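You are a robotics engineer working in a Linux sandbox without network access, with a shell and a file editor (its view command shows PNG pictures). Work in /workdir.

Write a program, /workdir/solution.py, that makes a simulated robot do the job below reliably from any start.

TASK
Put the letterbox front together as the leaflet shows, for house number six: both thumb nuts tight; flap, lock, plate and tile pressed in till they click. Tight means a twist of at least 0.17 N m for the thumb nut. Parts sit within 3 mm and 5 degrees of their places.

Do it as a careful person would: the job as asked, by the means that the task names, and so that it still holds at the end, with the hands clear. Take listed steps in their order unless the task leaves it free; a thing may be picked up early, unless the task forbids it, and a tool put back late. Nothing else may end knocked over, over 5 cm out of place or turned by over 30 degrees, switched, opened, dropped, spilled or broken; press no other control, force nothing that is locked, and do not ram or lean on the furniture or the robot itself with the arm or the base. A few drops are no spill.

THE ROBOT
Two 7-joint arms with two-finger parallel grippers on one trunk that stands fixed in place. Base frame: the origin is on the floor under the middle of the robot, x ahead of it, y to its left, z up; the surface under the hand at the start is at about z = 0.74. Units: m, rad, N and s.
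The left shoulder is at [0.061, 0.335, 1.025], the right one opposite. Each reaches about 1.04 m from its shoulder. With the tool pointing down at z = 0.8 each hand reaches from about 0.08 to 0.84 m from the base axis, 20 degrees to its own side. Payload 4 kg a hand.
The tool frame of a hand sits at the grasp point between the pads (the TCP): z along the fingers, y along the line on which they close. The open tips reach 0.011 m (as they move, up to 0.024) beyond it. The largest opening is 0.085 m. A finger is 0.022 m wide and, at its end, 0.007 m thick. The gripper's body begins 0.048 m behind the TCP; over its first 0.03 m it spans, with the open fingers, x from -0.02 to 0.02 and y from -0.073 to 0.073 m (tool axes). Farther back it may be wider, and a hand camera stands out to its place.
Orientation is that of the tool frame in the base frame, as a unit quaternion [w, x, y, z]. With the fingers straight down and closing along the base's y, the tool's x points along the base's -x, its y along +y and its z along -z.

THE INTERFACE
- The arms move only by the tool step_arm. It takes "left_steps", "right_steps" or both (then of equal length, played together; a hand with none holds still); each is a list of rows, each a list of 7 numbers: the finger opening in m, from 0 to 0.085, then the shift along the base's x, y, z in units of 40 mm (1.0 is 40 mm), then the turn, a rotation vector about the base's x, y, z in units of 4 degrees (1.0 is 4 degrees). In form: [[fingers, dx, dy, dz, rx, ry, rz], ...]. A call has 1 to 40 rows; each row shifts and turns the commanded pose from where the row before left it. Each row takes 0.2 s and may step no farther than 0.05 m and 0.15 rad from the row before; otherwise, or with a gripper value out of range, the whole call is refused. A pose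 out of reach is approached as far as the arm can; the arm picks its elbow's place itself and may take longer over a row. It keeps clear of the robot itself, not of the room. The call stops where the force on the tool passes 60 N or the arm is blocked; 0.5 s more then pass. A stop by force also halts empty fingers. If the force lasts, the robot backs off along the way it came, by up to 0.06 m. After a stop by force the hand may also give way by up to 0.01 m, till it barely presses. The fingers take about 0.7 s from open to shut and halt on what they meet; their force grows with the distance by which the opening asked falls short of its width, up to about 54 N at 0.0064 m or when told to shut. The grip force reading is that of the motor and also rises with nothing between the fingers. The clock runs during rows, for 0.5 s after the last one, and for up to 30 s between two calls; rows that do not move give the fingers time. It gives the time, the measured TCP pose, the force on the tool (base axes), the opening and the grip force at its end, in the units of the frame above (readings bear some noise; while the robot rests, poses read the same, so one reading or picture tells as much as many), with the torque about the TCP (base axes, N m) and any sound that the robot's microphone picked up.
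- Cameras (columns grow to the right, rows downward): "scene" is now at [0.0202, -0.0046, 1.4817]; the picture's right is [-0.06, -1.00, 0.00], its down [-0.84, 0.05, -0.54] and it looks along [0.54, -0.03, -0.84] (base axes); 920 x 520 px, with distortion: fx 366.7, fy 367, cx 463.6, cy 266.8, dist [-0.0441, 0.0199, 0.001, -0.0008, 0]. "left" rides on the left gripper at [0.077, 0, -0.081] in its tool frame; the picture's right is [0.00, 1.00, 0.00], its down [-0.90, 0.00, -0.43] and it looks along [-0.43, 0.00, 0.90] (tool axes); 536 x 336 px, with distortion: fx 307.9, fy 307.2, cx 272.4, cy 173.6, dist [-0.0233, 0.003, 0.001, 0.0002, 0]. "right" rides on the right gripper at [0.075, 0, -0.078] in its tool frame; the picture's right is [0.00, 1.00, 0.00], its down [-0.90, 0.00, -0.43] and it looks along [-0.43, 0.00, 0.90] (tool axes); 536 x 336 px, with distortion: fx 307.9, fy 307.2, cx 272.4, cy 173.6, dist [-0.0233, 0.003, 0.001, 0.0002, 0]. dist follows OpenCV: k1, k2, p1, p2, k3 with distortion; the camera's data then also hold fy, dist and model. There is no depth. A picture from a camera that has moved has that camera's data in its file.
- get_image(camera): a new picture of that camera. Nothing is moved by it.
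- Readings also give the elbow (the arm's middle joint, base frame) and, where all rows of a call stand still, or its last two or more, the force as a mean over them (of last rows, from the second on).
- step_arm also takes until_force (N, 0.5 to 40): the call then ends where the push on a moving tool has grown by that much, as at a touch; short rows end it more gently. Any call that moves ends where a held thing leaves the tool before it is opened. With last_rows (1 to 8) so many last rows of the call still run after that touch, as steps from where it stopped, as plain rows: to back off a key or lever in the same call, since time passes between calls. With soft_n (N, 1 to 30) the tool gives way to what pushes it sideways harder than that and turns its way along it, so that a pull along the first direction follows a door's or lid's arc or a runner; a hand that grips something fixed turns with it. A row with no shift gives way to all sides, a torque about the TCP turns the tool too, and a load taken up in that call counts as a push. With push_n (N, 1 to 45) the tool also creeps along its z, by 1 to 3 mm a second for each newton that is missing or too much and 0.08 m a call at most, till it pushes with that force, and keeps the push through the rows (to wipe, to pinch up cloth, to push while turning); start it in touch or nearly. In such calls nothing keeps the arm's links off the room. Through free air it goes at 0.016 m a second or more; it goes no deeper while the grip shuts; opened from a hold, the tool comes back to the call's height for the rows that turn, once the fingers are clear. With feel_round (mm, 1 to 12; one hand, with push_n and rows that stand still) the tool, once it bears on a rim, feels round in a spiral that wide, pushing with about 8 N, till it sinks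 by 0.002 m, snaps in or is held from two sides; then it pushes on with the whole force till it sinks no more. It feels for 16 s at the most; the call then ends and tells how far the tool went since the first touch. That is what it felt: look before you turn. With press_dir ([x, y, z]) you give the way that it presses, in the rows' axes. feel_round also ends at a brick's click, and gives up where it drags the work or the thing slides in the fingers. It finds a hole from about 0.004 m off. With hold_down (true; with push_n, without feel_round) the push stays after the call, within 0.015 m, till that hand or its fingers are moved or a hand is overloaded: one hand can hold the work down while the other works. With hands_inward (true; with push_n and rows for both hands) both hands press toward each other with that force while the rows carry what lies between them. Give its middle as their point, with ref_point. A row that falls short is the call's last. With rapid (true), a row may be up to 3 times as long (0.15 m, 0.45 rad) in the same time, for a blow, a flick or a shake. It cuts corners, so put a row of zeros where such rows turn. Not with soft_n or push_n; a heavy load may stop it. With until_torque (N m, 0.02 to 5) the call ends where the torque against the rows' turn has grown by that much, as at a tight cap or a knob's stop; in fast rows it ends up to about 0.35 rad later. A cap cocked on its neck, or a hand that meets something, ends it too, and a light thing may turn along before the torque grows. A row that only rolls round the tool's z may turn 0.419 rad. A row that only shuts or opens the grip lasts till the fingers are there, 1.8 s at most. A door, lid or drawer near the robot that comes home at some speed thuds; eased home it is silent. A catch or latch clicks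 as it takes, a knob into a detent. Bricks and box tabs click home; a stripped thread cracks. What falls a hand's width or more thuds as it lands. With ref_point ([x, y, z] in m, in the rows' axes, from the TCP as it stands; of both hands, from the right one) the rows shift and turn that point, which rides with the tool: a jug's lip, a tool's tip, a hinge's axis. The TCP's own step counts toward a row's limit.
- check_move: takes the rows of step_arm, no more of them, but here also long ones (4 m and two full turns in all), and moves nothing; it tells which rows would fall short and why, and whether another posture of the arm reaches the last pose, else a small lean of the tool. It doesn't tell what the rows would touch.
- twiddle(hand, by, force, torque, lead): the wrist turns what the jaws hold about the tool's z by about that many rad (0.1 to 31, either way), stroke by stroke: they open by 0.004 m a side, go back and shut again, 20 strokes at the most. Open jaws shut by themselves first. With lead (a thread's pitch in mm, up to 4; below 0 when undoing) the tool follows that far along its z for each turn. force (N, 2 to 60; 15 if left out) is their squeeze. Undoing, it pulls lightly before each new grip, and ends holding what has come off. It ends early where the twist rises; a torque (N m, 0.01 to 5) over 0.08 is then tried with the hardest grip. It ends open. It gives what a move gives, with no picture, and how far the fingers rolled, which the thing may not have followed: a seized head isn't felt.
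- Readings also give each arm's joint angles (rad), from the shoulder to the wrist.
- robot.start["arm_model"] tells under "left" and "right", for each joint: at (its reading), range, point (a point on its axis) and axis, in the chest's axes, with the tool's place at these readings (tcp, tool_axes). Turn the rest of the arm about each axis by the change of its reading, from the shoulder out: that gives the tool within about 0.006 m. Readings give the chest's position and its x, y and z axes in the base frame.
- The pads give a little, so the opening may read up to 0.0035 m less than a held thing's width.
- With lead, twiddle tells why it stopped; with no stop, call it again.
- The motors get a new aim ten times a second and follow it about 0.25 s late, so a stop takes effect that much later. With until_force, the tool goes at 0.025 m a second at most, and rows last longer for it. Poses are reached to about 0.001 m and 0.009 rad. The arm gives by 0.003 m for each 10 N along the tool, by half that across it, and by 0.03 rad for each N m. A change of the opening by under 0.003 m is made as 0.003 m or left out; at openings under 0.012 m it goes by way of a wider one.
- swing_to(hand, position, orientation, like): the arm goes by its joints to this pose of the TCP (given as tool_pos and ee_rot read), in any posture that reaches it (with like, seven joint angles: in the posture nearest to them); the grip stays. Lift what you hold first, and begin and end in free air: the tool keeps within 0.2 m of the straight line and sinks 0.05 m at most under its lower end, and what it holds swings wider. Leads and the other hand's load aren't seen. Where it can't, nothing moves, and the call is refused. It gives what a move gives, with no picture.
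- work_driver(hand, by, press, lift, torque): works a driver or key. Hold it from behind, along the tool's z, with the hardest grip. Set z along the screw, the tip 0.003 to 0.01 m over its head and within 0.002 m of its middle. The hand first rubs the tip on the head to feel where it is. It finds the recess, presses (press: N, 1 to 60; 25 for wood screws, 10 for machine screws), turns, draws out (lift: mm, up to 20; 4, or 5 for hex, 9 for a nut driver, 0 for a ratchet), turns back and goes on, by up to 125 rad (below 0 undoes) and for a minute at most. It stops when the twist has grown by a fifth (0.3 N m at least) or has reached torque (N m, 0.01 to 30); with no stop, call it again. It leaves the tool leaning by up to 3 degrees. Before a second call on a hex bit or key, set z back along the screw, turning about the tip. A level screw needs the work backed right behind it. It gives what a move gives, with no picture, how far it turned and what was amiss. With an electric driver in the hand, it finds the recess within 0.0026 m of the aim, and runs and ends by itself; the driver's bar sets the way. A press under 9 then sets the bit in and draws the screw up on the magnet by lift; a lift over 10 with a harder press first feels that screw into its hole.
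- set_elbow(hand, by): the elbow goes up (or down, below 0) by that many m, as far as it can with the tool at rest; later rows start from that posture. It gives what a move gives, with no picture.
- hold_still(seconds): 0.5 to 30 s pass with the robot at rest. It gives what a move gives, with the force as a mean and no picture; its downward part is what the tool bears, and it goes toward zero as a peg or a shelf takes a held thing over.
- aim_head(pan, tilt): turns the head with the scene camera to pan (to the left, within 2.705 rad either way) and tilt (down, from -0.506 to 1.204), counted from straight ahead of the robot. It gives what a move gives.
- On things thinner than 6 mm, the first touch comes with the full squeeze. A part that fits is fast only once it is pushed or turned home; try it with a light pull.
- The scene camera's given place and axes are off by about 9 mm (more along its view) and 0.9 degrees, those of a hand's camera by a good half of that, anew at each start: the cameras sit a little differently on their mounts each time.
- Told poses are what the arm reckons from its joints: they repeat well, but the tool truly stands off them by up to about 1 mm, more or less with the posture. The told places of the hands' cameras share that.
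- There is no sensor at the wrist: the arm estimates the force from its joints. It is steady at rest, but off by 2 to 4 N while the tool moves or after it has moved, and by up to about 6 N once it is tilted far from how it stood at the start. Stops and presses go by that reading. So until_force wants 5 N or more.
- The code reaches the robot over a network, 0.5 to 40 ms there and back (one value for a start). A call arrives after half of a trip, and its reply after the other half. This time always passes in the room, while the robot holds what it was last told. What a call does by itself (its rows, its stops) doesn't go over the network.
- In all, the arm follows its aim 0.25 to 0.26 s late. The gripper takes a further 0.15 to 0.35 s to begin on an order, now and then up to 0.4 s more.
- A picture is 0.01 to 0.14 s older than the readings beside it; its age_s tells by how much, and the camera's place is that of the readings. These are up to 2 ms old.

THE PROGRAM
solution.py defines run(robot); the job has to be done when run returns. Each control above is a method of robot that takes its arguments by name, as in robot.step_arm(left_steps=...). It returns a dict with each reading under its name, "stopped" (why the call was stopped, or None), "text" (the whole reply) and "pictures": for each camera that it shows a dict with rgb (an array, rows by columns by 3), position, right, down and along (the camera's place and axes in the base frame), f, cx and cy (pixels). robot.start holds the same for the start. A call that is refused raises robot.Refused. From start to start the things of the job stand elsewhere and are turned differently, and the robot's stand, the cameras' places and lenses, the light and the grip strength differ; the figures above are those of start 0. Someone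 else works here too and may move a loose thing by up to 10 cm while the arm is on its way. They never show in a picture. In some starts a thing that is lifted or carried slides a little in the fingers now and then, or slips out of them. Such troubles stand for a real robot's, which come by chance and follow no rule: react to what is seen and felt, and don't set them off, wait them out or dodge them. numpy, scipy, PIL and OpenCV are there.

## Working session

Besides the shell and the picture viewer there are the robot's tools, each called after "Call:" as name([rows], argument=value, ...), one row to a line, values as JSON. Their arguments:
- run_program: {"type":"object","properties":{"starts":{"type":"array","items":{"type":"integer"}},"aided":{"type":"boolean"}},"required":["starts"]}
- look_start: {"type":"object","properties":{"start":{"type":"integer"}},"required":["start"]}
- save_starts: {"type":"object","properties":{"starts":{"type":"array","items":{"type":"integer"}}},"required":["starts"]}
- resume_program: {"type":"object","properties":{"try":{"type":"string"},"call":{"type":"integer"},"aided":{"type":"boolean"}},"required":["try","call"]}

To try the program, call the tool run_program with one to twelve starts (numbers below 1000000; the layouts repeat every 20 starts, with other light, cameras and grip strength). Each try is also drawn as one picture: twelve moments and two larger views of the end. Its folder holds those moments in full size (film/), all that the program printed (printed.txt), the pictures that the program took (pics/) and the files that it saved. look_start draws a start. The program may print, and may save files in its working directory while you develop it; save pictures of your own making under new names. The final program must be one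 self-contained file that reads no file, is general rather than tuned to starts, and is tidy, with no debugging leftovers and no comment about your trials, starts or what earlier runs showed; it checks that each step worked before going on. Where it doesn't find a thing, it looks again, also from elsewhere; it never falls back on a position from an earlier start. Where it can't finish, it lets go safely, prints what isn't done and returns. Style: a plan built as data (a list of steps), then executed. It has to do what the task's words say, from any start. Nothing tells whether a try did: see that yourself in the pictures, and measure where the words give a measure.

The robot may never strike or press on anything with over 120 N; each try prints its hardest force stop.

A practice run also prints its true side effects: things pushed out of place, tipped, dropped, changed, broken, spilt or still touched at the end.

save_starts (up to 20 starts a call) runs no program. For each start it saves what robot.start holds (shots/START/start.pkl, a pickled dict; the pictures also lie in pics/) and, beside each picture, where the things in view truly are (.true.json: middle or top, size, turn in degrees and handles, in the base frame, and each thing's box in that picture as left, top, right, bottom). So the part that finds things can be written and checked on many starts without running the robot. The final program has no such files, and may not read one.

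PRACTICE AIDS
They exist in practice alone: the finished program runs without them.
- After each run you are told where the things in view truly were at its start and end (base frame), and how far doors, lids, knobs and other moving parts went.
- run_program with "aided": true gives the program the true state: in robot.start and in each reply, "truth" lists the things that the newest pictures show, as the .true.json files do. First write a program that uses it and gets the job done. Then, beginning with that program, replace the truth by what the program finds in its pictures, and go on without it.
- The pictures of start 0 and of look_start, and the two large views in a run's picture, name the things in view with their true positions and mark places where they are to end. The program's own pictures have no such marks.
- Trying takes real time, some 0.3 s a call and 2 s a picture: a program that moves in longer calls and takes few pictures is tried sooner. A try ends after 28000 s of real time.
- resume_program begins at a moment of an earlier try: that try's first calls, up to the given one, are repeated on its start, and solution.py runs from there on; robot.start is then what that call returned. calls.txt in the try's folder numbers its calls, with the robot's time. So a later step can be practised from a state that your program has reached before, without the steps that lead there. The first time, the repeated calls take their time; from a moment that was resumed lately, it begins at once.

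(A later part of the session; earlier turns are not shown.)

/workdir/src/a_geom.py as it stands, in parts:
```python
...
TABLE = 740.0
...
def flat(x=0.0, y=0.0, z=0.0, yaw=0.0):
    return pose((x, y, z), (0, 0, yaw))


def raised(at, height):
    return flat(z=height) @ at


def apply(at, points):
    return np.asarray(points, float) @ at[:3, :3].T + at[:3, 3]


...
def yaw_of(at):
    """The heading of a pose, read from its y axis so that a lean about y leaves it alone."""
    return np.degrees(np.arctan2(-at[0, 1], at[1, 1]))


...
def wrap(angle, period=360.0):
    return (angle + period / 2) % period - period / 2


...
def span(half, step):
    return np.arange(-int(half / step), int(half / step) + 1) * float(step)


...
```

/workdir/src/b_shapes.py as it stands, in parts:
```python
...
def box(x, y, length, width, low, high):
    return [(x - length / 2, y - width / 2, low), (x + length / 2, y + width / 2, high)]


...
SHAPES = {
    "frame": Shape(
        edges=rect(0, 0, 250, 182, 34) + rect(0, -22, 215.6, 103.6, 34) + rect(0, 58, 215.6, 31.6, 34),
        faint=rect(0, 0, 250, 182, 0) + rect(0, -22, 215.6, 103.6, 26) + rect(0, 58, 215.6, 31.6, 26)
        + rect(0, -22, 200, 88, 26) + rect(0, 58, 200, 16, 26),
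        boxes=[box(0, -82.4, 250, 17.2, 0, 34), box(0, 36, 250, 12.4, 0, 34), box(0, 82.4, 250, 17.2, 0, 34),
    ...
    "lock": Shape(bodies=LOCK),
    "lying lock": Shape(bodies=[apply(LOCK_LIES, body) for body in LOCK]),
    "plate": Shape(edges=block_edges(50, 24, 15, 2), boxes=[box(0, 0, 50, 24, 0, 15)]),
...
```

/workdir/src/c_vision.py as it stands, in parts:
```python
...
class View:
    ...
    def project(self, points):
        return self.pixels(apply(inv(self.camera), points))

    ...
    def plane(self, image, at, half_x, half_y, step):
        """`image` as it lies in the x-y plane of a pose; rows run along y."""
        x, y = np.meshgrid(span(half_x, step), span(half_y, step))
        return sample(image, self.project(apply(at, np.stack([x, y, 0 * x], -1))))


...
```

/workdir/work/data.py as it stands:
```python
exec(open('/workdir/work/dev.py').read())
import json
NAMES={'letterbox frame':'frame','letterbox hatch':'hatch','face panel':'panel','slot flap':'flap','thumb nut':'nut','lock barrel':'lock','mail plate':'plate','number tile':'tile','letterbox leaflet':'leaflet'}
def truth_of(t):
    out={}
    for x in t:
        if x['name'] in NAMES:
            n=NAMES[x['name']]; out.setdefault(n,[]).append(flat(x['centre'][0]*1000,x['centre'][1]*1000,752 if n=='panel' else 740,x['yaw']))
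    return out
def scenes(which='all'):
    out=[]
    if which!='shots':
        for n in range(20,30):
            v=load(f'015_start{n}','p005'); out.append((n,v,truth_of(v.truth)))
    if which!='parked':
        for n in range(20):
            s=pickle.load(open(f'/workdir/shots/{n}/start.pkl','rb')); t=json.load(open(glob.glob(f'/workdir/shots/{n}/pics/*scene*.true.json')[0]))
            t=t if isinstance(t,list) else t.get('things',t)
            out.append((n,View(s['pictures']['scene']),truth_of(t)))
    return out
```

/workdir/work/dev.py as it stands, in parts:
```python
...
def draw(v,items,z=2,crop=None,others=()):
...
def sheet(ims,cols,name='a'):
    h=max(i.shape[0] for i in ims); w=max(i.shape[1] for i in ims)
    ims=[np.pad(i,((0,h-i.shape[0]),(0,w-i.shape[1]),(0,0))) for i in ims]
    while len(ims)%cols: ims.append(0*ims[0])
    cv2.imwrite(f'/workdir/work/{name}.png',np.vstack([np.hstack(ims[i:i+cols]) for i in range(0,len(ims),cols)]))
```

View /workdir/work/a.png

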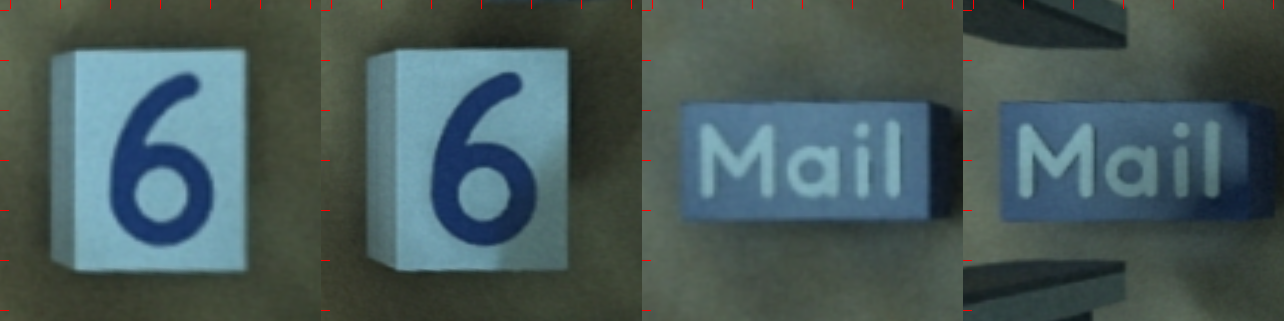

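View /workdir/work/b.png

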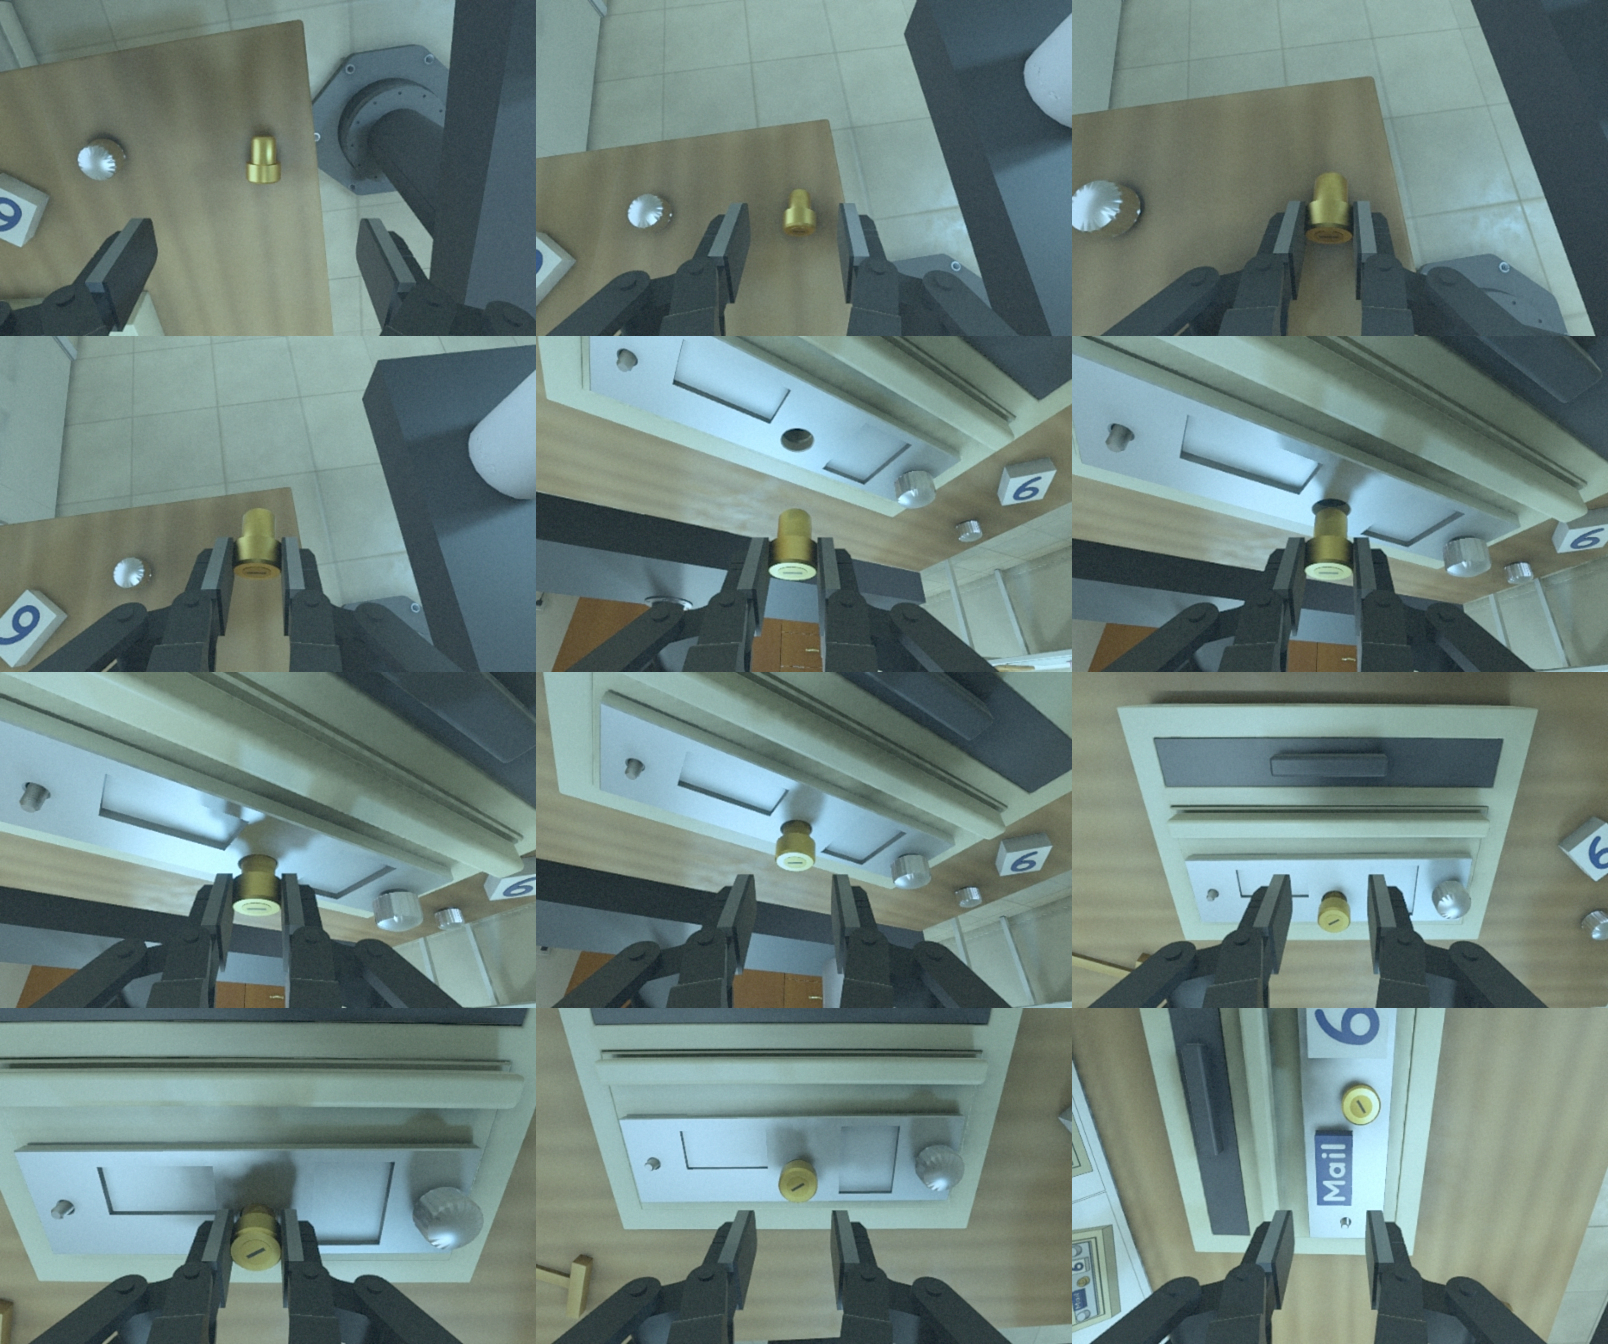

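```bash
cd /workdir; for r in 008 009 010; do echo == $r; cut -c1-330 runs/${r}_start0/printed.txt | grep -v "picture" | head -32; done; cat runs/010_start0/calls.txt | tail -22 | cut -c1-200
```

```text
== 008
  [1] 164.3 step_arm r  [ 446.8  -181.6   855.2     0.13    0.09 -158.32] F [0.8, 1.0, 1.1] w 50.4 
[ 429.01 -188.48  739.98   -0.     -0.   -158.34] 0.7846153846153846
  [3] 165.4 step_arm r  [ 428.9  -187.9   791.1    -0.04   -0.23 -158.32] F [-0.4, 1.3, 1.0] w 38.5 
[ 428.49 -188.35  739.98   -0.     -0.   -158.34]
  [5] 166.9 step_arm r  [ 429.2  -189.2   766.2    -0.02   -0.11 -158.32] F [0.7, 1.3, 0.8] w 38.5 
  [6] 168.4 step_arm r  [ 429.1  -189.3   766.2    -0.02   -0.11 -158.32] F [0.6, 1.3, 0.7] w 24.7 
[ 429.73 -188.47  739.97    0.      0.   -158.34] 0.46153846153846156 [-0.43 -1.48 -0.58 -0.02 -0.14 -0.06]
  [8] 169.7 step_arm r  [ 428.2  -188.6   866.3    -0.27    0.4  -158.32] F [1.5, 0.2, -0.7] w 24.7 
  [9] 171.2 step_arm r  [ 496.5  -102.9   877.1     0.08   -0.14 -152.34] F [-0.6, 0.4, -0.7] w 24.7 
[498.21 -16.27 774.79   0.07  -0.01 -93.25] 0.8348214285714286
  [11] 172.4 step_arm r  [ 492.7  -102.4   833.3     0.08   -0.14 -151.76] F [-0.6, 1.7, 0.8] w 24.7 
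[497.73 -16.44 774.69   0.09  -0.05 -93.23] 0.6898395721925134
seat [ 492.87 -102.29  807.81    0.      0.   -151.96]
  [13] 173.3 step_arm r  [ 493.   -102.5   821.3     0.08   -0.14 -151.76] F [-0.5, 1.9, 1.3] w 24.7 
  [15] 175.0 step_arm r {'until_force': 6} [ 493.9  -102.8   816.1     0.08   -0.14 -151.76] F [0.0, 1.0, 1.2] w 24.7 ["stopped in row 6 (right hand): the force on the tool changed by as much as was asked; the commanded pose now lies on the row's line, as far along as the tool got"]
  [17] 197.6 twiddle r {'by': 6.3, 'force': 20, 'torque': 0.22, 'lead': 0.8} [ 493.7  -103.    814.9     0.03    0.11   27.07] F [0.5, 1.0, -0.3] w 37.2 ['fingers rolled: 6.301', 'strokes: 3']
time_s: 197.6
left_tool_pos: [0.33, 0.4699, 1.0301]
left_ee_rot: [-0.001, 0.707, 0.707, 0.002]
left_ft_force: [0.3, 0.9, 1.1]
left_mean force: [0.24, 0.96, 1.16]
left_ft_torque: [-0.09, 0.02, 0.1]
left_width: 0.0645
left_finger_force: 0.1
left_joint angles: [-0.738, 0.026, -0.262, 1.89, 0.009, 1.223, -1.098]
left_elbow: [0.0629, 0.34, 1.4448]
right_tool_pos: [0.4937, -0.103, 0.8149]
right_ee_rot: [-0.001, -0.234, 0.972, 0.0]
right_ft_force: [0.5, 1.0, -0.3]
right_mean force: [0.61, 1.05, -0.26]
right_ft_torque: [-0.29, 0.15, -0.16]
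right_width: 0.0372
== 009
j7 -123.18592595312698 [ 0.83  0.76  0.57  1.68 -0.52  0.87 -2.15]
  [1] 258.1 step_arm r  [ 493.4  -102.7   812.6     0.59    0.37   96.  ] F [0.1, 0.6, -1.7] w 34.3 
j7 [ 0.55  0.7   0.11  1.66 -0.1   0.79 -1.87] [-0.01  0.   -0.06]
  [2] 259.2 step_arm r  [ 493.7  -102.7   812.7     0.43    0.38   96.  ] F [-0.6, 0.3, 0.9] w 24.7 
15.5 [-0.05 -0.05 -0.04]
  [3] 262.5 step_arm r {'until_torque': 0.15} [ 493.9  -103.1   811.9     0.17    0.28  -26.71] F [0.1, 0.0, -0.2] w 24.7 ['right hand out of reach, approached as far as the arm can: row 6 (row 6: joint 7 at its end (1 is at the shoulder); short by 0.0 m and 0.087 rad)']
[ 0.03 -0.04 -0.15] None
  [4] 263.6 step_arm r  [ 493.9  -103.    812.      0.28    0.3   -26.71] F [-0.3, 1.0, -0.2] w 34.1 
[{'name': 'letterbox frame', 'centre': [0.534, -0.02, 0.757], 'size': [0.25, 0.182, 0.034], 'yaw': -93.0, 'tilt': 0, 'foot_top_z': [0.74, 0.774]}, {'name': 'letterbox hatch', 'centre': [0.512, -0.018, 0.779], 'size': [0.214, 0.102, 0.026], 'yaw': -94.0, 'tilt': 0, 'foot_top_z': [0.766, 0.792]}, {'name': 'face panel', 'centre': [
j7 -175.3250853100319 [ 1.17  1.52  1.87  1.7  -1.49  1.86 -3.06]
  [6] 264.3 step_arm r  [ 493.9  -103.1   811.9     0.28    0.3   -26.71] F [-0.4, 0.9, -0.2] w 34.1 ['right hand out of reach, approached as far as the arm can: row 1 (row 1: joint 7 at its end (1 is at the shoulder); short by 0.0 m and 0.262 rad)']
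j7 [ 1.17  1.52  1.87  1.7  -1.49  1.86 -3.06] [ 0.02 -0.05 -0.14]
  [7] 265.2 step_arm r  [ 493.9  -103.1   811.9     0.17    0.28  -26.71] F [-0.4, 1.0, -0.2] w 24.7 
15.6 [ 0.02 -0.05 -0.16]
  [8] 265.9 step_arm r {'until_torque': 0.15} [ 493.9  -103.1   811.9     0.17    0.28  -26.71] F [-0.3, 0.9, -0.2] w 24.7 ['right hand out of reach, approached as far as the arm can: row 1 (row 1: joint 7 at its end (1 is at the shoulder); short by 0.0 m and 0.367 rad)']
[ 0.01 -0.04 -0.15] None
  [9] 266.8 step_arm r  [ 493.9  -103.1   811.9     0.28    0.3   -26.71] F [-0.3, 0.9, -0.1] w 34.1 
[{'name': 'letterbox frame', 'centre': [0.534, -0.02, 0.757], 'size': [0.25, 0.182, 0.034], 'yaw': -93.0, 'tilt': 0, 'foot_top_z': [0.74, 0.774]}, {'name': 'letterbox hatch', 'centre': [0.512, -0.018, 0.779], 'size': [0.214, 0.102, 0.026], 'yaw': -94.0, 'tilt': 0, 'foot_top_z': [0.766, 0.792]}, {'name': 'face panel', 'centre': [
j7 -175.3250853100319 [ 1.17  1.52  1.87  1.7  -1.49  1.86 -3.06]
  [11] 267.5 step_arm r  [ 493.9  -103.1   811.9     0.28    0.3   -26.71] F [-0.3, 0.9, -0.3] w 34.1 ['right hand out of reach, approached as far as the arm can: row 1 (row 1: joint 7 at its end (1 is at the shoulder); short by 0.0 m and 0.262 rad)']
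j7 [ 1.17  1.52  1.87  1.7  -1.49  1.86 -3.06] [ 0.03 -0.03 -0.14]
  [12] 268.8 step_arm r  [ 493.9  -103.1   811.9     0.17    0.28  -26.71] F [-0.5, 0.9, -0.2] w 24.7 
16.1 [ 0.04 -0.05 -0.15]
  [13] 269.5 step_arm r {'until_torque': 0.15} [ 493.9  -103.1   811.9     0.17    0.28  -26.71] F [-0.3, 1.0, -0.2] w 24.7 ['right hand out of reach, approached as far as the arm can: row 1 (row 1: joint 7 at its end (1 is at the shoulder); short by 0.0 m and 0.367 rad)']
[ 0.   -0.04 -0.15] None
  [14] 270.6 step_arm r  [ 493.9  -103.1   812.      0.17    0.28  -26.71] F [-0.3, 0.9, -0.2] w 34.1 
[{'name': 'letterbox frame', 'centre': [0.534, -0.02, 0.757], 'size': [0.25, 0.182, 0.034], 'yaw': -93.0, 'tilt': 0, 'foot_top_z': [0.74, 0.774]}, {'name': 'letterbox hatch', 'centre': [0.512, -0.018, 0.779], 'size': [0.214, 0.102, 0.026], 'yaw': -94.0, 'tilt': 0, 'foot_top_z': [0.766, 0.792]}, {'name': 'face panel', 'centre': [
j7 -175.382381089545 [ 1.17  1.52  1.87  1.7  -1.49  1.86 -3.06]
  [16] 271.3 step_arm r  [ 493.9  -103.1   812.      0.17    0.28  -26.71] F [-0.3, 1.1, -0.3] w 34.1 ['right hand out of reach, approached as far as the arm can: row 1 (row 1: joint 7 at its end (1 is at the shoulder); short by 0.0 m and 0.262 rad)']
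j7 [ 1.17  1.52  1.87  1.7  -1.49  1.86 -3.06] [ 0.01 -0.05 -0.14]
  [17] 272.4 step_arm r  [ 493.9  -103.1   812.      0.17    0.28  -26.71] F [-0.3, 0.9, -0.1] w 24.7 
15.5 [ 0.02 -0.04 -0.13]
== 010
  [1] 261.3 step_arm r  [ 493.6  -103.1   811.9     0.57    0.06  -11.82] F [-0.4, -0.1, 0.4] w 34.1 
j7 [-0.15  1.08 -1.2   1.65  1.08  1.2   1.62] [ 0.09 -0.06 -0.03]
  [2] 262.6 step_arm r  [ 493.6  -103.1   811.9     0.46    0.05  -11.82] F [-0.5, 0.2, 0.4] w 24.7 
15.6 [ 0.04 -0.1   0.01]
  [3] 266.8 step_arm r {'until_torque': 0.15} [ 493.3  -103.4   810.4     0.22    0.54   67.67] F [1.7, -2.6, 0.0] w 24.4 
[ 1.06  0.91  1.01  1.69 -0.87  1.06 -1.72] [ 0.04  0.16 -0.08] None
  [4] 267.9 step_arm r  [ 493.1  -102.3   811.4     0.32    0.06   68.24] F [0.7, 0.6, 0.7] w 34.1 
[([0.534, -0.02, 0.757], -93.0), ([0.494, -0.103, 0.796], 89.0), ([0.421, -0.267, 0.75], -100.0)]
  [6] 272.2 step_arm r  [ 493.6  -102.3   811.8     0.44    0.16  -11.82] F [0.3, 1.4, 0.1] w 34.1 
j7 [-0.09  0.98 -1.03  1.65  0.93  1.07  1.71] [-0.06 -0.11 -0.04]
  [7] 273.5 step_arm r  [ 493.6  -102.6   810.7     0.33    0.15  -11.82] F [-0.1, 1.3, -0.2] w 24.4 
16.0 [-0.12 -0.04  0.01]
  [8] 279.0 step_arm r {'until_torque': 0.15} [ 493.3  -103.2   809.4     0.22    0.13   68.24] F [0.6, 0.5, 0.0] w 23.9 
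[ 1.06  0.91  1.01  1.7  -0.88  1.06 -1.7 ] [-0.06  0.    0.05] None
  [9] 280.8 step_arm r  [ 493.3  -103.3   809.3     0.22    0.13   68.24] F [1.6, 1.1, -0.7] w 34.3 
[([0.534, -0.02, 0.757], -94.0), ([0.494, -0.103, 0.796], 172.0), ([0.421, -0.267, 0.75], -100.0)]
  [11] 285.2 step_arm r  [ 493.5  -103.5   809.4     0.56    0.17  -11.93] F [0.6, 1.8, -0.7] w 34.3 
j7 [-0.1   0.99 -1.04  1.66  0.95  1.08  1.7 ] [-0.09  0.14 -0.06]
  [12] 286.5 step_arm r  [ 493.4  -102.7   809.5     0.56    0.17  -11.93] F [1.1, 1.2, 0.4] w 24.7 
16.0 [0.03 0.09 0.09]
  [13] 290.8 step_arm r {'until_torque': 0.15} [ 493.7  -102.3   807.7     0.35    0.32   67.98] F [2.9, 1.3, 1.2] w 23.9 
[ 1.14  1.04  1.23  1.7  -1.04  1.22 -1.6 ] [-0.12  0.08 -0.12] None
  [14] 291.9 step_arm r  [ 493.6  -103.2   808.9     0.19    0.29   67.98] F [1.2, 1.2, 0.5] w 34.3 
[([0.534, -0.02, 0.757], -94.0), ([0.494, -0.103, 0.795], -99.0), ([0.421, -0.267, 0.75], -100.0)]
  [16] 296.3 step_arm r  [ 494.   -102.9   808.7     0.56    0.17  -11.93] F [1.0, 0.1, -1.0] w 34.3 
j7 [-0.13  1.06 -1.15  1.65  1.04  1.16  1.64] [-0.11 -0.06  0.  ]
  [17] 297.4 step_arm r  [ 493.8  -102.8   808.5     0.56    0.17  -11.93] F [0.9, 0.5, -1.0] w 24.7 
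15.7 [-0.16 -0.06 -0.03]
  [18] 303.5 step_arm r {'until_torque': 0.15} [ 493.7  -103.    807.4     0.32    0.06   67.82] F [1.6, 2.0, 1.8] w 24.4 
[ 1.06  0.92  1.01  1.7  -0.88  1.06 -1.71] [-0.12  0.33 -0.02] None
  [19] 304.6 step_arm r  [ 493.7  -103.2   806.8     0.13    0.19   67.98] F [1.9, 1.2, -0.1] w 34.3 
[([0.534, -0.02, 0.757], -94.0), ([0.494, -0.104, 0.794], -9.0), ([0.421, -0.267, 0.75], -100.0)]
142 273.5 s step_arm
143 279.0 s step_arm
144 280.8 s step_arm
145 280.8 s get_image
146 285.2 s step_arm
147 286.5 s step_arm
148 290.8 s step_arm
149 291.9 s step_arm
150 291.9 s get_image
151 296.3 s step_arm
152 297.4 s step_arm
153 303.5 s step_arm
154 304.6 s step_arm
155 304.6 s get_image
156 308.9 s step_arm
157 310.2 s step_arm
158 311.3 s step_arm
159 312.4 s step_arm
160 312.4 s get_image
161 313.5 s step_arm
162 325.3 s twiddle
163 325.3 s get_image
```

```bash
cd /workdir; cut -c1-260 runs/013_start0/printed.txt | grep -v "picture" | sed -n '8,75p'; cut -c1-300 runs/011_start0/printed.txt | tail -8
```

```text
  [8] 338.3 step_arm r  [ 318.9  -230.1   767.4     0.04   44.69   81.56] F [0.6, 2.5, -1.4] w 22.9 
  [10] 339.9 step_arm r  [ 318.6  -229.3   877.2    -0.09   45.12   81.95] F [-0.1, 0.4, -3.0] w 22.9 
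0 [489.93 -29.58 805.9   -0.   -32.    86.7 ] -128.75305230101526 444.9430459045409
30 [495.28 -28.47 805.9   -0.   -32.   116.7 ] -98.51575659444609 534.2706376020865
60 [499.37 -24.83 805.9   -0.   -32.   146.7 ] -68.58161286418124 617.4590364814908
90 [501.08 -19.64 805.9   -0.   -32.   176.7 ] -38.92500591104806 678.0365755980923
120 [ 499.97  -14.29  805.9    -0.    -32.   -153.3 ] -9.451550172960367 707.001289211109
150 [ 496.34  -10.21  805.9    -0.    -32.   -123.3 ] 19.97457873818246 700.6125598056157
180 [491.15  -8.49 805.9   -0.   -32.   -93.3 ] 49.49940932023742 659.6700967346095
210 [485.8  -9.6 805.9  -0.  -32.  -63.3] 79.24745560484473 589.6556931132942
240 [481.72 -13.24 805.9   -0.   -32.   -33.3 ] 109.29124592252606 501.87975541160114
270 [480.   -18.43 805.9   -0.   -32.    -3.3 ] 139.62721683166376 416.4196834635363
300 [481.11 -23.78 805.9   -0.   -32.    26.7 ] 170.1684168337157 365.0864660302942
330 [484.74 -27.86 805.9   -0.   -32.    56.7 ] -159.23563192502772 377.2015265972316
  [12] 344.6 step_arm r  [ 500.1   -13.7   874.5     0.22  -32.04 -153.11] F [0.0, 0.4, -0.1] w 22.9 
0.748 [498.2  -17.52 775.81   0.1   -0.07 -92.76]
  [14] 345.8 step_arm r  [ 500.3   -14.3   827.3    -0.14  -31.69 -153.24] F [-0.5, 0.3, 0.6] w 22.9 
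  [16] 347.8 step_arm r {'until_force': 6} [ 500.8   -14.3   816.7    -0.12  -31.59 -153.23] F [1.1, 1.0, -3.4] w 22.9 ["stopped in row 8 (right hand): the force on the tool changed by as much as was asked; the commanded pose now lies on the row's line, as far
goal [ 499.97  -14.29  805.9    -0.    -32.   -153.3 ]
  [18] 348.9 step_arm r  [ 500.6   -14.2   819.1    -0.12  -31.59 -153.23] F [0.6, 1.1, -1.1] w 34.3 
  [19] 350.1 step_arm r  [ 520.1    -5.8   853.6    -0.36  -30.64 -153.73] F [0.9, 0.3, -0.6] w 34.3 
[('lock barrel', [0.491, -0.02, 0.792], 29.0, 1)]
  [21] 352.1 step_arm r  [550.2  -22.2  878.     0.26  -1.14 176.79] F [0.0, 0.9, -0.3] w 34.3 
  [23] 353.4 step_arm r  [489.2  -17.8  839.     0.    -0.11 176.91] F [1.8, 0.1, 0.5] w 34.3 
  [24] 354.9 step_arm r  [491.5  -19.4  812.9    0.01  -0.23 176.91] F [0.3, 0.8, 1.0] w 34.3 
  [25] 356.0 step_arm r  [491.5  -19.4  813.     0.01  -0.23 176.91] F [0.1, 0.8, 1.3] w 22.4 
  [27] 357.5 step_arm r {'push_n': 10} [491.6  -19.4  808.4    0.01  -0.23 176.91] F [-2.0, -0.3, 9.4] w 22.4 
  [28] 359.0 step_arm r {'push_n': 18} [491.6  -19.4  807.9    0.    -0.11 176.79] F [-4.3, -1.8, 17.6] w 22.4 
  [29] 360.5 step_arm r {'push_n': 26} [491.6  -19.4  807.9    0.    -0.11 176.79] F [-6.8, -4.0, 26.5] w 22.4 
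  [30] 362.0 step_arm r {'push_n': 34} [491.6  -19.4  807.9    0.    -0.11 176.79] F [-9.1, -5.5, 33.5] w 22.4 
  [31] 363.5 step_arm r {'push_n': 42} [491.6  -19.3  807.9    0.    -0.11 176.79] F [-11.4, -7.3, 42.0] w 22.4 
  [32] 365.7 step_arm r  [491.4  -20.1  808.1    0.12  -0.34 176.91] F [-0.1, 1.0, 0.4] w 34.1 
  [33] 367.0 step_arm r  [490.   -18.8  865.4   -0.01   0.23 176.56] F [1.0, 1.8, -1.1] w 34.1 
[('lock barrel', [0.491, -0.021, 0.787], 29.0, 1)]
  [35] 371.5 step_arm r  [ 498.1  -230.9   846.5    -0.11   -0.04  -43.18] F [1.4, 1.8, -1.2] w 85.3 
found tile [ 504.19 -237.8   740.     -0.     -0.    -42.92] 1.0
  [37] 372.6 step_arm r  [ 503.7  -238.1   788.1     0.02    0.26  -42.82] F [0.2, 0.7, 0.7] w 58.5 
again [ 504.32 -237.71  740.15    0.     -0.01  -42.83] 0.9649122807017544
  [39] 373.9 step_arm r  [ 504.3  -237.8   767.      0.02    0.26  -42.82] F [1.5, -0.2, 1.5] w 58.5 
  [40] 375.7 step_arm r  [ 504.9  -237.8   766.9     0.26   -0.02  -42.82] F [1.4, 0.0, 0.9] w 43.9 
gripped [ 504.39 -237.43  740.04   -0.     -0.01  -43.23] 0.68
  free [ 505.07 -238.51  738.8    -0.05   -1.31  -42.99] 0.89
  [42] 377.5 step_arm r  [ 504.6  -237.4   867.     -0.32   -0.13  -42.82] F [-0.3, 0.2, -0.6] w 43.9 
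  [43] 379.6 step_arm r  [495.6  -63.1  875.9    0.64   0.18 -93.  ] F [0.3, -0.1, 0.4] w 43.9 
held tile [ 1.38 -0.3  -1.46 -0.08 -0.75 -0.  ] 0.8181818181818182
base [499.3  -17.06 774.97   0.    -0.   -92.87] 0.7647058823529411
  [45] 380.7 step_arm r  [497.8  -63.7  832.3    0.24   0.25 -92.43] F [0.6, -0.2, 0.1] w 43.9 
held tile [ 1.94  0.27 -2.11 -0.44 -1.86  0.03] 0.8068181818181818
base [499.17 -17.27 775.14   0.    -0.01 -93.02] 0.6774193548387096
goal [497.21 -63.87 807.19   0.31   0.05 -92.59]
  [47] 381.6 step_arm r  [496.5  -64.1  813.9    0.09  -0.24 -92.43] F [0.6, 0.9, 0.7] w 43.9 
  [48] 382.5 step_arm r  [497.3  -63.9  814.4    0.09  -0.24 -92.43] F [0.3, 1.3, 0.7] w 43.9 
  [50] 384.0 step_arm r {'until_force': 6} [497.3  -63.7  810.4    0.09  -0.24 -92.43] F [0.0, 0.8, 1.1] w 43.9 ["stopped in row 5 (right hand): the force on the tool changed by as much as was asked; the commanded pose now lies on the row's line, as far along 
  [52] 401.1 step_arm r {'push_n': 10, 'feel_round': 2} [496.9  -65.1  808.     0.15   0.49 -91.95] F [-0.4, 2.0, 7.2] w 43.9 ['the right tool went since the first touch: [0.0, -0.0012, -0.0022]']
  [54] 402.7 step_arm r {'push_n': 10} [497.2  -65.   808.     0.23   0.41 -92.76] F [-0.2, 1.7, 9.1] w 43.9 
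  [55] 404.2 step_arm r {'push_n': 18} [497.3  -64.8  807.9    0.23   0.41 -92.76] F [-2.7, 0.0, 18.1] w 43.9 
  [56] 405.7 step_arm r {'push_n': 26} [497.2  -64.8  807.8    0.47   0.5  -92.76] F [-5.1, -0.6, 27.0] w 43.9 
  [57] 407.2 step_arm r {'push_n': 34} [497.2  -64.7  807.6    0.55   0.58 -92.92] F [-7.2, -2.0, 33.9] w 43.9 
  [58] 408.7 step_arm r {'push_n': 42} [497.   -65.1  806.8    0.4    0.41 -92.76] F [-9.3, -4.6, 42.2] w 43.9 ['heard: snap']
  [59] 410.6 step_arm r  [497.   -65.2  806.8    0.23   0.41 -92.92] F [1.0, 1.8, 0.1] w 52.8 
  [60] 411.9 step_arm r  [496.9  -65.6  874.5   -0.08   0.08 -92.43] F [0.1, 1.5, -0.3] w 52.8 
[('mail plate', [0.722, -0.261, 0.747], -40.0, 0), ('number tile', [0.498, -0.064, 0.788], -93.0, 0)]
  [62] 416.4 step_arm r  [ 729.   -266.7   848.3    -0.03   -0.25  139.76] F [-0.1, 1.2, -0.7] w 85.3 
found plate [ 721.78 -259.4   739.94   -0.      0.    -40.84] 0.7980769230769231
  [64] 418.0 step_arm r  [ 721.7  -259.2   791.      0.08   -0.21  139.29] F [0.6, 0.7, -1.0] w 38.0 
again [ 721.16 -259.48  739.77    0.     -0.    -40.04] 0.86
  [66] 419.3 step_arm r  [ 721.7  -259.2   769.     -0.03   -0.25  139.29] F [0.1, 1.4, 1.0] w 38.0 
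  [67] 420.8 step_arm r  [ 721.7  -259.1   769.3    -0.33    0.24  139.29] F [0.4, 1.7, 1.5] w 23.9 
  [80] picture right
13 (0.33, np.float64(-129.2)) (0.19, np.float64(-129.3)) [([0.534, -0.02, 0.757], -93.0), ([0.494, -0.104, 0.794], -49.0)]
  [84] picture right
14 (0.44, np.float64(-131.4)) (0.46, np.float64(-131.5)) [([0.534, -0.02, 0.757], -93.0), ([0.494, -0.104, 0.794], -51.0)]
  [88] picture right
15 (0.43, np.float64(-134.1)) (-0.01, np.float64(-134.2)) [([0.534, -0.02, 0.757], -93.0), ([0.494, -0.104, 0.794], -52.0)]
  [91] picture right
(-0.09, np.float64(-134.7)) [([0.534, -0.02, 0.757], -93.0), ([0.494, -0.104, 0.794], -52.0)]
```

```bash
cd /workdir; cat > src/d_finder.py <<'EOF'


# ---------------------------------------------------------------- finding the parts in the head camera's picture

AREA = flat(560, 40, TABLE), 480, 560   # the middle and the half sides of what the hands can get at


def ramp(values, start, full):
    return np.clip((values - start) / (full - start), 0, 1).astype(np.float32)


def materials(view):
    """For each pixel, how surely it shows each material, judged against the table's wood."""
    red, green, blue = np.moveaxis(np.log(cv2.GaussianBlur(view.rgb, (0, 0), 0.6) + 8), 2, 0)
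    traits = np.dstack([(red + green + blue) / 3, red - green, green - blue])
    ahead = view.plane(traits, flat(500, 50, TABLE), 280, 380, 8).reshape(-1, 3)
    low, high = np.percentile(ahead[:, 1], (60, 90))
    wood = np.median(ahead[(ahead[:, 1] >= low) & (ahead[:, 1] <= high)], 0)
    light, redness, yellowness = np.moveaxis(traits - wood, 2, 0)
    pallor = -redness - yellowness
    plain, brass = ramp(pallor, 0.12, 0.28), ramp(yellowness - redness, 0.1, 0.24)
    return {"wood": 1 - np.maximum(plain, brass), "brass": brass, "plain": plain,
            "pale": plain * ramp(light, -0.05, 0.2), "dark": plain * ramp(light, 0.15, -0.05),
            "blue": ramp(pallor, 0.45, 0.7)}


def stencil(boxes, yaw, step):
    """A mask of the ground that boxes cover, turned about its middle."""
    half = max(norm(np.abs(corners).max(0)[:2]) for corners in boxes)
    x, y = np.meshgrid(span(half, step), span(half, step))
    local = apply(flat(yaw=-yaw), np.stack([x, y, 0 * x], -1))[..., :2]
    mask = np.any([((local >= low[:2]) & (local <= high[:2])).all(-1) for low, high in boxes], 0)
    return (mask / mask.sum()).astype(np.float32)


def fence(length, width, gap, thick=10):
    """Boxes that run round a rectangle at a distance."""
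    x, y = (length + thick) / 2 + gap, (width + thick) / 2 + gap
    return [box(i * x, j * y, 2 * x * abs(j) + thick, 2 * y * abs(i) + thick, 0, 0)
            for i, j in ((-1, 0), (1, 0), (0, -1), (0, 1))]


@dataclass
class Patch:
    """How a thing shows from afar: where it has its material, and where the bare table is seen beside it."""
    material: str
    height: float
    face: list
    bare: list
    period: float = 180.0


PATCHES = {
    "frame": Patch("pale", 30, SHAPES["frame"].boxes, fence(250, 182, 22), 360),
    "hatch": Patch("pale", 9, [box(0, 0, 208, 96, 0, 0)], fence(214, 102, 10)),
    "panel": Patch("pale", 18, [box(0, 0, 196, 50, 0, 0)], fence(202, 56, 8)),
    "flap": Patch("dark", 6, [box(0, 0, 208, 26, 0, 0)], fence(214, 30, 6)),
    "plate": Patch("blue", 9, [box(0, 0, 48, 24, 0, 0)], fence(50, 24, 8, 8)),
    "tile": Patch("plain", 9, [box(0, 0, 34, 44, 0, 0)], fence(34, 44, 8, 8)),
    "nut": Patch("plain", 11, [box(0, 0, 20, 20, 0, 0)], fence(24, 24, 6, 8), 5),
    "lying lock": Patch("brass", 11, [box(0, 0, 20, 16, 0, 0)], fence(28, 22, 6, 8)),
}


def spot(view, maps, patch, step=2.5):
    """The pose at which a patch matches best, and how well it does, from 0 to 1."""
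    middle, half_x, half_y = AREA
    face, bare = (view.plane(maps[name], raised(middle, patch.height), half_x, half_y, step)
                  for name in (patch.material, "wood"))
    best = 0.0, middle
    for yaw in np.arange(0, patch.period, 5):
        match = (cv2.filter2D(face, -1, stencil(patch.face, yaw, step), borderType=cv2.BORDER_CONSTANT) ** 2
                 * cv2.filter2D(bare, -1, stencil(patch.bare, yaw, step), borderType=cv2.BORDER_CONSTANT))
        _, merit, _, (column, row) = cv2.minMaxLoc(match)
        if merit > best[0]:
            best = merit, middle @ flat(span(half_x, step)[column], span(half_y, step)[row], 0, yaw)
    return best[1], best[0]


def cloud(shape, step=8.0):
    """Points all through a shape."""
    boxes = shape.boxes + [box(x, y, across, across, low, high) for x, y, across, low, high in shape.posts]
    grids = [np.stack(np.meshgrid(*(np.linspace(a, b, int((b - a) / step) + 2) for a, b in zip(low, high))), -1)
             for low, high in boxes]
    return np.vstack([grid.reshape(-1, 3) for grid in grids] + [body[::4] for body in shape.bodies])


def blot(view, maps, shape, at):
    """Paints a thing that has been found over with bare table."""
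    mask = np.zeros(view.rgb.shape[:2], np.uint8)
    cv2.fillConvexPoly(mask, cv2.convexHull(np.round(view.project(apply(at, cloud(shape)))).astype(np.int32)), 1)
    mask = cv2.dilate(mask, np.ones((7, 7), np.uint8)) > 0
    for name, values in maps.items():
        values[mask] = name == "wood"
EOF
cat > work/t10.py <<'EOF'
exec(open('/workdir/work/data.py').read())
import time
for n,v,t in scenes(sys.argv[1]):
    maps=materials(v); line_=f'{n}: '; d=None; t0=time.time()
    for name in ('frame','hatch','panel','flap','plate','tile','nut','nut','lying lock'):
        at,m=spot(v,maps,PATCHES[name]); key=name.split()[-1]
        if name=='panel': at=raised(at,12)
        blot(v,maps,SHAPES[name],at)
        if key not in t: line_+=f'{key[:3]} ({m:.2f}) | '; continue
        if d is None: d=t[key][0][:2,3]-at[:2,3]
        e=min(norm(a[:2,3]-at[:2,3]-d) for a in t[key]); dy=wrap(yaw_of(at)-yaw_of(t[key][0]),PATCHES[name].period)
        line_+=f'{key[:3]} {m:.2f} {e:.0f}{"!!" if e>20 else ""} {dy:.0f} | '
    print(line_,d.round(),round(time.time()-t0,1))
EOF
python3 work/t10.py parked
```

```text
20: fra 0.88 0 -2 | hat 0.97 4 0 | pan 0.92 5 2 | fla 0.97 4 2 | pla 0.63 12 -5 | til 1.00 6 -2 | nut 0.86 5 1 | nut 0.84 5 1 | loc 0.98 9 -1 |  [  9. -10.] 3.5
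21: fra 0.93 0 1 | hat 0.94 7 1 | pan 0.91 2 0 | fla 0.97 4 0 | pla 0.86 6 -4 | til 0.99 4 -6 | nut 0.83 4 0 | nut 0.78 3 0 | loc 0.93 7 -16 |  [8. 9.] 3.4
22: fra 0.97 0 1 | hat 0.98 12 -1 | pan 0.93 5 1 | fla 0.96 4 0 | pla 0.84 2 0 | til 0.99 4 -1 | nut 0.90 6 0 | nut 0.89 5 0 | loc 0.91 6 -1 |  [-12.   2.] 3.4
23: fra 0.94 0 0 | hat 0.97 14 -2 | pan 0.92 7 0 | fla 1.00 2 -2 | pla 0.85 2 1 | til 1.00 3 -2 | nut 0.85 5 0 | nut 0.83 4 0 | loc 0.98 4 0 |  [ 12. -14.] 3.5
24: fra 0.86 0 0 | hat 0.96 7 1 | pan 0.89 2 3 | fla 0.99 4 -1 | pla 0.92 4 -3 | til 1.00 3 0 | nut 0.79 7 1 | nut 0.79 4 1 | loc 0.92 11 -90 |  [24. -8.] 3.6
25: fra 0.96 0 -1 | hat 0.98 2 -2 | pan 0.92 4 0 | fla 0.97 4 -2 | pla 0.90 2 2 | til 0.98 6 3 | nut 0.86 4 1 | nut 0.84 5 1 | loc 0.99 5 10 |  [14. 12.] 3.5
26: fra 0.89 0 0 | hat 0.94 4 -2 | pan 0.93 4 2 | fla 0.99 5 -1 | pla 0.71 9 2 | til 0.98 4 -2 | nut 0.85 6 0 | nut 0.80 2 0 | loc 0.59 10 -1 |  [-12.  -8.] 3.5
27: fra 0.88 0 1 | hat 0.95 8 -2 | pan 0.89 9 3 | fla 0.99 5 1 | pla 0.71 0 -1 | til 1.00 2 5 | nut 0.89 4 0 | nut 0.84 5 0 | loc 0.94 8 20 |  [ -7. -16.] 3.4
28: fra 0.90 0 -1 | hat 0.95 4 1 | pan 0.92 3 2 | fla 0.96 4 1 | pla 0.85 2 -3 | til 0.70 1 4 | nut 0.89 9 1 | nut 0.60 717!! 1 | loc 0.75 2 -11 |  [13.  0.] 3.4
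29: fra 0.95 0 -1 | hat 0.96 8 -2 | pan 0.92 6 -1 | fla 0.94 5 2 | pla 0.70 4 3 | til 0.97 5 -2 | nut 0.91 4 2 | nut 0.90 4 2 | loc 0.62 8 -16 |  [-18.  -2.] 3.5
```

```bash
cd /workdir; cat > work/t9.py <<'EOF'
exec(open('/workdir/work/data.py').read())
S=scenes('parked'); ims=[]
for n,v,t in S[6:]:
    m=materials(v); ims.append(draw(v,[],z=1)); ims.append((255*np.dstack([m['blue'],m['plain'],m['brass']])).astype(np.uint8))
sheet(ims,2)
EOF
python3 work/t9.py; python3 work/t10.py shots
```

```text
0: fra 0.96 0 -2 | hat 0.95 3 0 | pan 0.94 2 2 | fla 0.98 3 2 | pla 0.83 3 0 | til 1.00 0 -2 | nut 0.84 3 1 | nut 0.83 3 1 | loc 0.95 1 -1 |  [2. 0.] 3.7
1: fra 0.88 0 1 | hat 0.97 7 1 | pan 0.93 4 0 | fla 0.99 3 0 | pla 0.19 3 -9 | til 0.63 784!! -36 | nut 0.89 7 0 | nut 0.73 754!! 0 | loc 0.92 4 34 |  [11. 14.] 3.7
2: fra 0.92 0 1 | hat 0.98 3 -1 | pan 0.94 2 1 | fla 0.99 2 0 | pla 0.72 3 0 | til 0.99 2 -1 | nut 0.94 3 0 | nut 0.92 2 0 | loc 0.67 827!! -11 |  [14. -4.] 3.6
3: fra 0.86 0 0 | hat 0.98 2 -2 | pan 0.93 3 0 | fla 0.97 7 3 | pla 0.85 9 1 | til 1.00 9 3 | nut 0.80 12 0 | nut 0.79 12 0 | loc 0.74 9 -15 |  [ 15. -16.] 3.7
4: fra 0.90 0 0 | hat 0.69 10 1 | pan 0.94 6 -2 | fla 0.91 6 -1 | pla 0.85 11 -3 | til 0.77 5 -90 | nut 0.70 581!! 1 | nut 0.70 334!! 1 | loc 0.49 809!! 40 |  [-23.  -6.] 3.6
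5: fra 0.96 0 -1 | hat 0.98 11 -2 | pan 0.92 6 0 | fla 0.99 4 -2 | pla 0.78 6 -3 | til 0.98 6 -2 | nut 0.87 5 1 | nut 0.81 5 1 | loc 0.91 11 25 |  [ -2. -18.] 3.6
6: fra 0.88 0 0 | hat 0.34 357!! -27 | pan 0.74 5 2 | fla 0.99 5 -1 | pla 0.77 4 2 | til 0.98 4 -2 | nut 0.85 4 0 | nut 0.80 2 0 | loc 0.61 2 -56 |  [-22.   9.] 3.6
7: fra 0.82 0 1 | hat 0.92 6 -2 | pan 0.93 3 -2 | fla 0.97 1 1 | pla 0.72 6 -1 | til 0.79 355!! 0 | nut 0.89 3 0 | nut 0.87 3 0 | loc 0.98 2 5 |  [  6. -18.] 3.7
8: fra 0.41 0 4 | hat 0.95 12 -4 | pan 0.92 16 2 | fla 0.99 13 1 | pla 0.84 7 -3 | til 1.00 14 -1 | nut 0.85 11 1 | nut 0.82 16 1 | loc 0.96 8 -11 |  [28. -7.] 3.7
9: fra 0.81 0 -1 | hat 0.98 1 -2 | pan 0.93 2 -1 | fla 0.99 6 2 | pla 0.87 5 3 | til 0.99 7 3 | nut 0.84 8 2 | nut 0.83 6 2 | loc 0.83 11 14 |  [  7. -12.] 3.5
10: fra 0.91 0 -1 | hat 0.97 4 -2 | pan 0.93 5 1 | fla 0.99 2 -1 | pla 0.86 2 -1 | til 1.00 5 0 | nut 0.86 3 2 | nut 0.78 3 2 | loc 0.96 6 4 |  [ 2. 16.] 3.5
11: fra 0.95 0 1 | hat 0.98 7 2 | pan 0.91 8 -1 | fla 0.78 6 1 | pla 0.91 1 -1 | til 1.00 1 -1 | nut 0.81 3 0 | nut 0.80 4 0 | loc 0.93 5 1 |  [ 4. -8.] 3.5
12: fra 0.97 0 -1 | hat 0.96 12 -2 | pan 0.93 9 -2 | fla 1.00 4 0 | pla 0.86 4 -5 | til 0.98 3 1 | nut 0.88 4 -2 | nut 0.85 6 -2 | loc 0.92 7 -10 |  [-11.  -7.] 3.6
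13: fra 0.93 0 1 | hat 0.96 11 -1 | pan 0.92 12 -1 | fla 1.00 5 1 | pla 0.86 4 -1 | til 0.99 4 1 | nut 0.84 6 1 | nut 0.83 4 1 | loc 0.74 2 -3 |  [-10.   2.] 3.5
14: fra 0.86 0 -2 | hat 0.97 5 -1 | pan 0.91 2 2 | fla 0.99 4 -3 | pla 0.71 6 3 | til 0.95 4 -2 | nut 0.86 5 0 | nut 0.84 4 0 | loc 0.93 7 -3 |  [-16.   9.] 3.6
15: fra 0.88 0 2 | hat 0.98 4 2 | pan 0.94 3 1 | fla 0.96 4 1 | pla 0.91 2 -2 | til 0.71 11 84 | nut 0.88 5 -1 | nut 0.82 8 -1 | loc 0.91 5 21 |  [  7. -13.] 3.6
16: fra 0.87 0 -3 | hat 0.95 5 1 | pan 0.90 7 -1 | fla 0.99 4 0 | pla 0.87 3 0 | til 0.97 1 0 | nut 0.90 3 -2 | nut 0.86 5 -2 | loc 0.77 5 -15 |  [4. 2.] 3.5
17: fra 0.96 0 -1 | hat 0.93 2 0 | pan 0.93 1 0 | fla 0.96 4 2 | pla 0.80 2 3 | til 0.99 4 2 | nut 0.94 1 0 | nut 0.93 4 0 | loc 0.97 6 16 |  [  6. -10.] 3.4
18: fra 0.88 0 1 | hat 0.96 10 1 | pan 0.92 10 2 | fla 0.99 5 2 | pla 0.82 4 9 | til 1.00 5 -1 | nut 0.82 7 -1 | nut 0.82 9 -1 | loc 0.94 6 -4 |  [11. -3.] 3.4
19: fra 0.77 0 2 | hat 0.97 12 -1 | pan 0.91 8 -2 | fla 0.98 5 2 | pla 0.90 10 -1 | til 1.00 7 1 | nut 0.83 8 -2 | nut 0.83 8 -2 | loc 0.87 14 25 |  [18.  8.] 3.3
```

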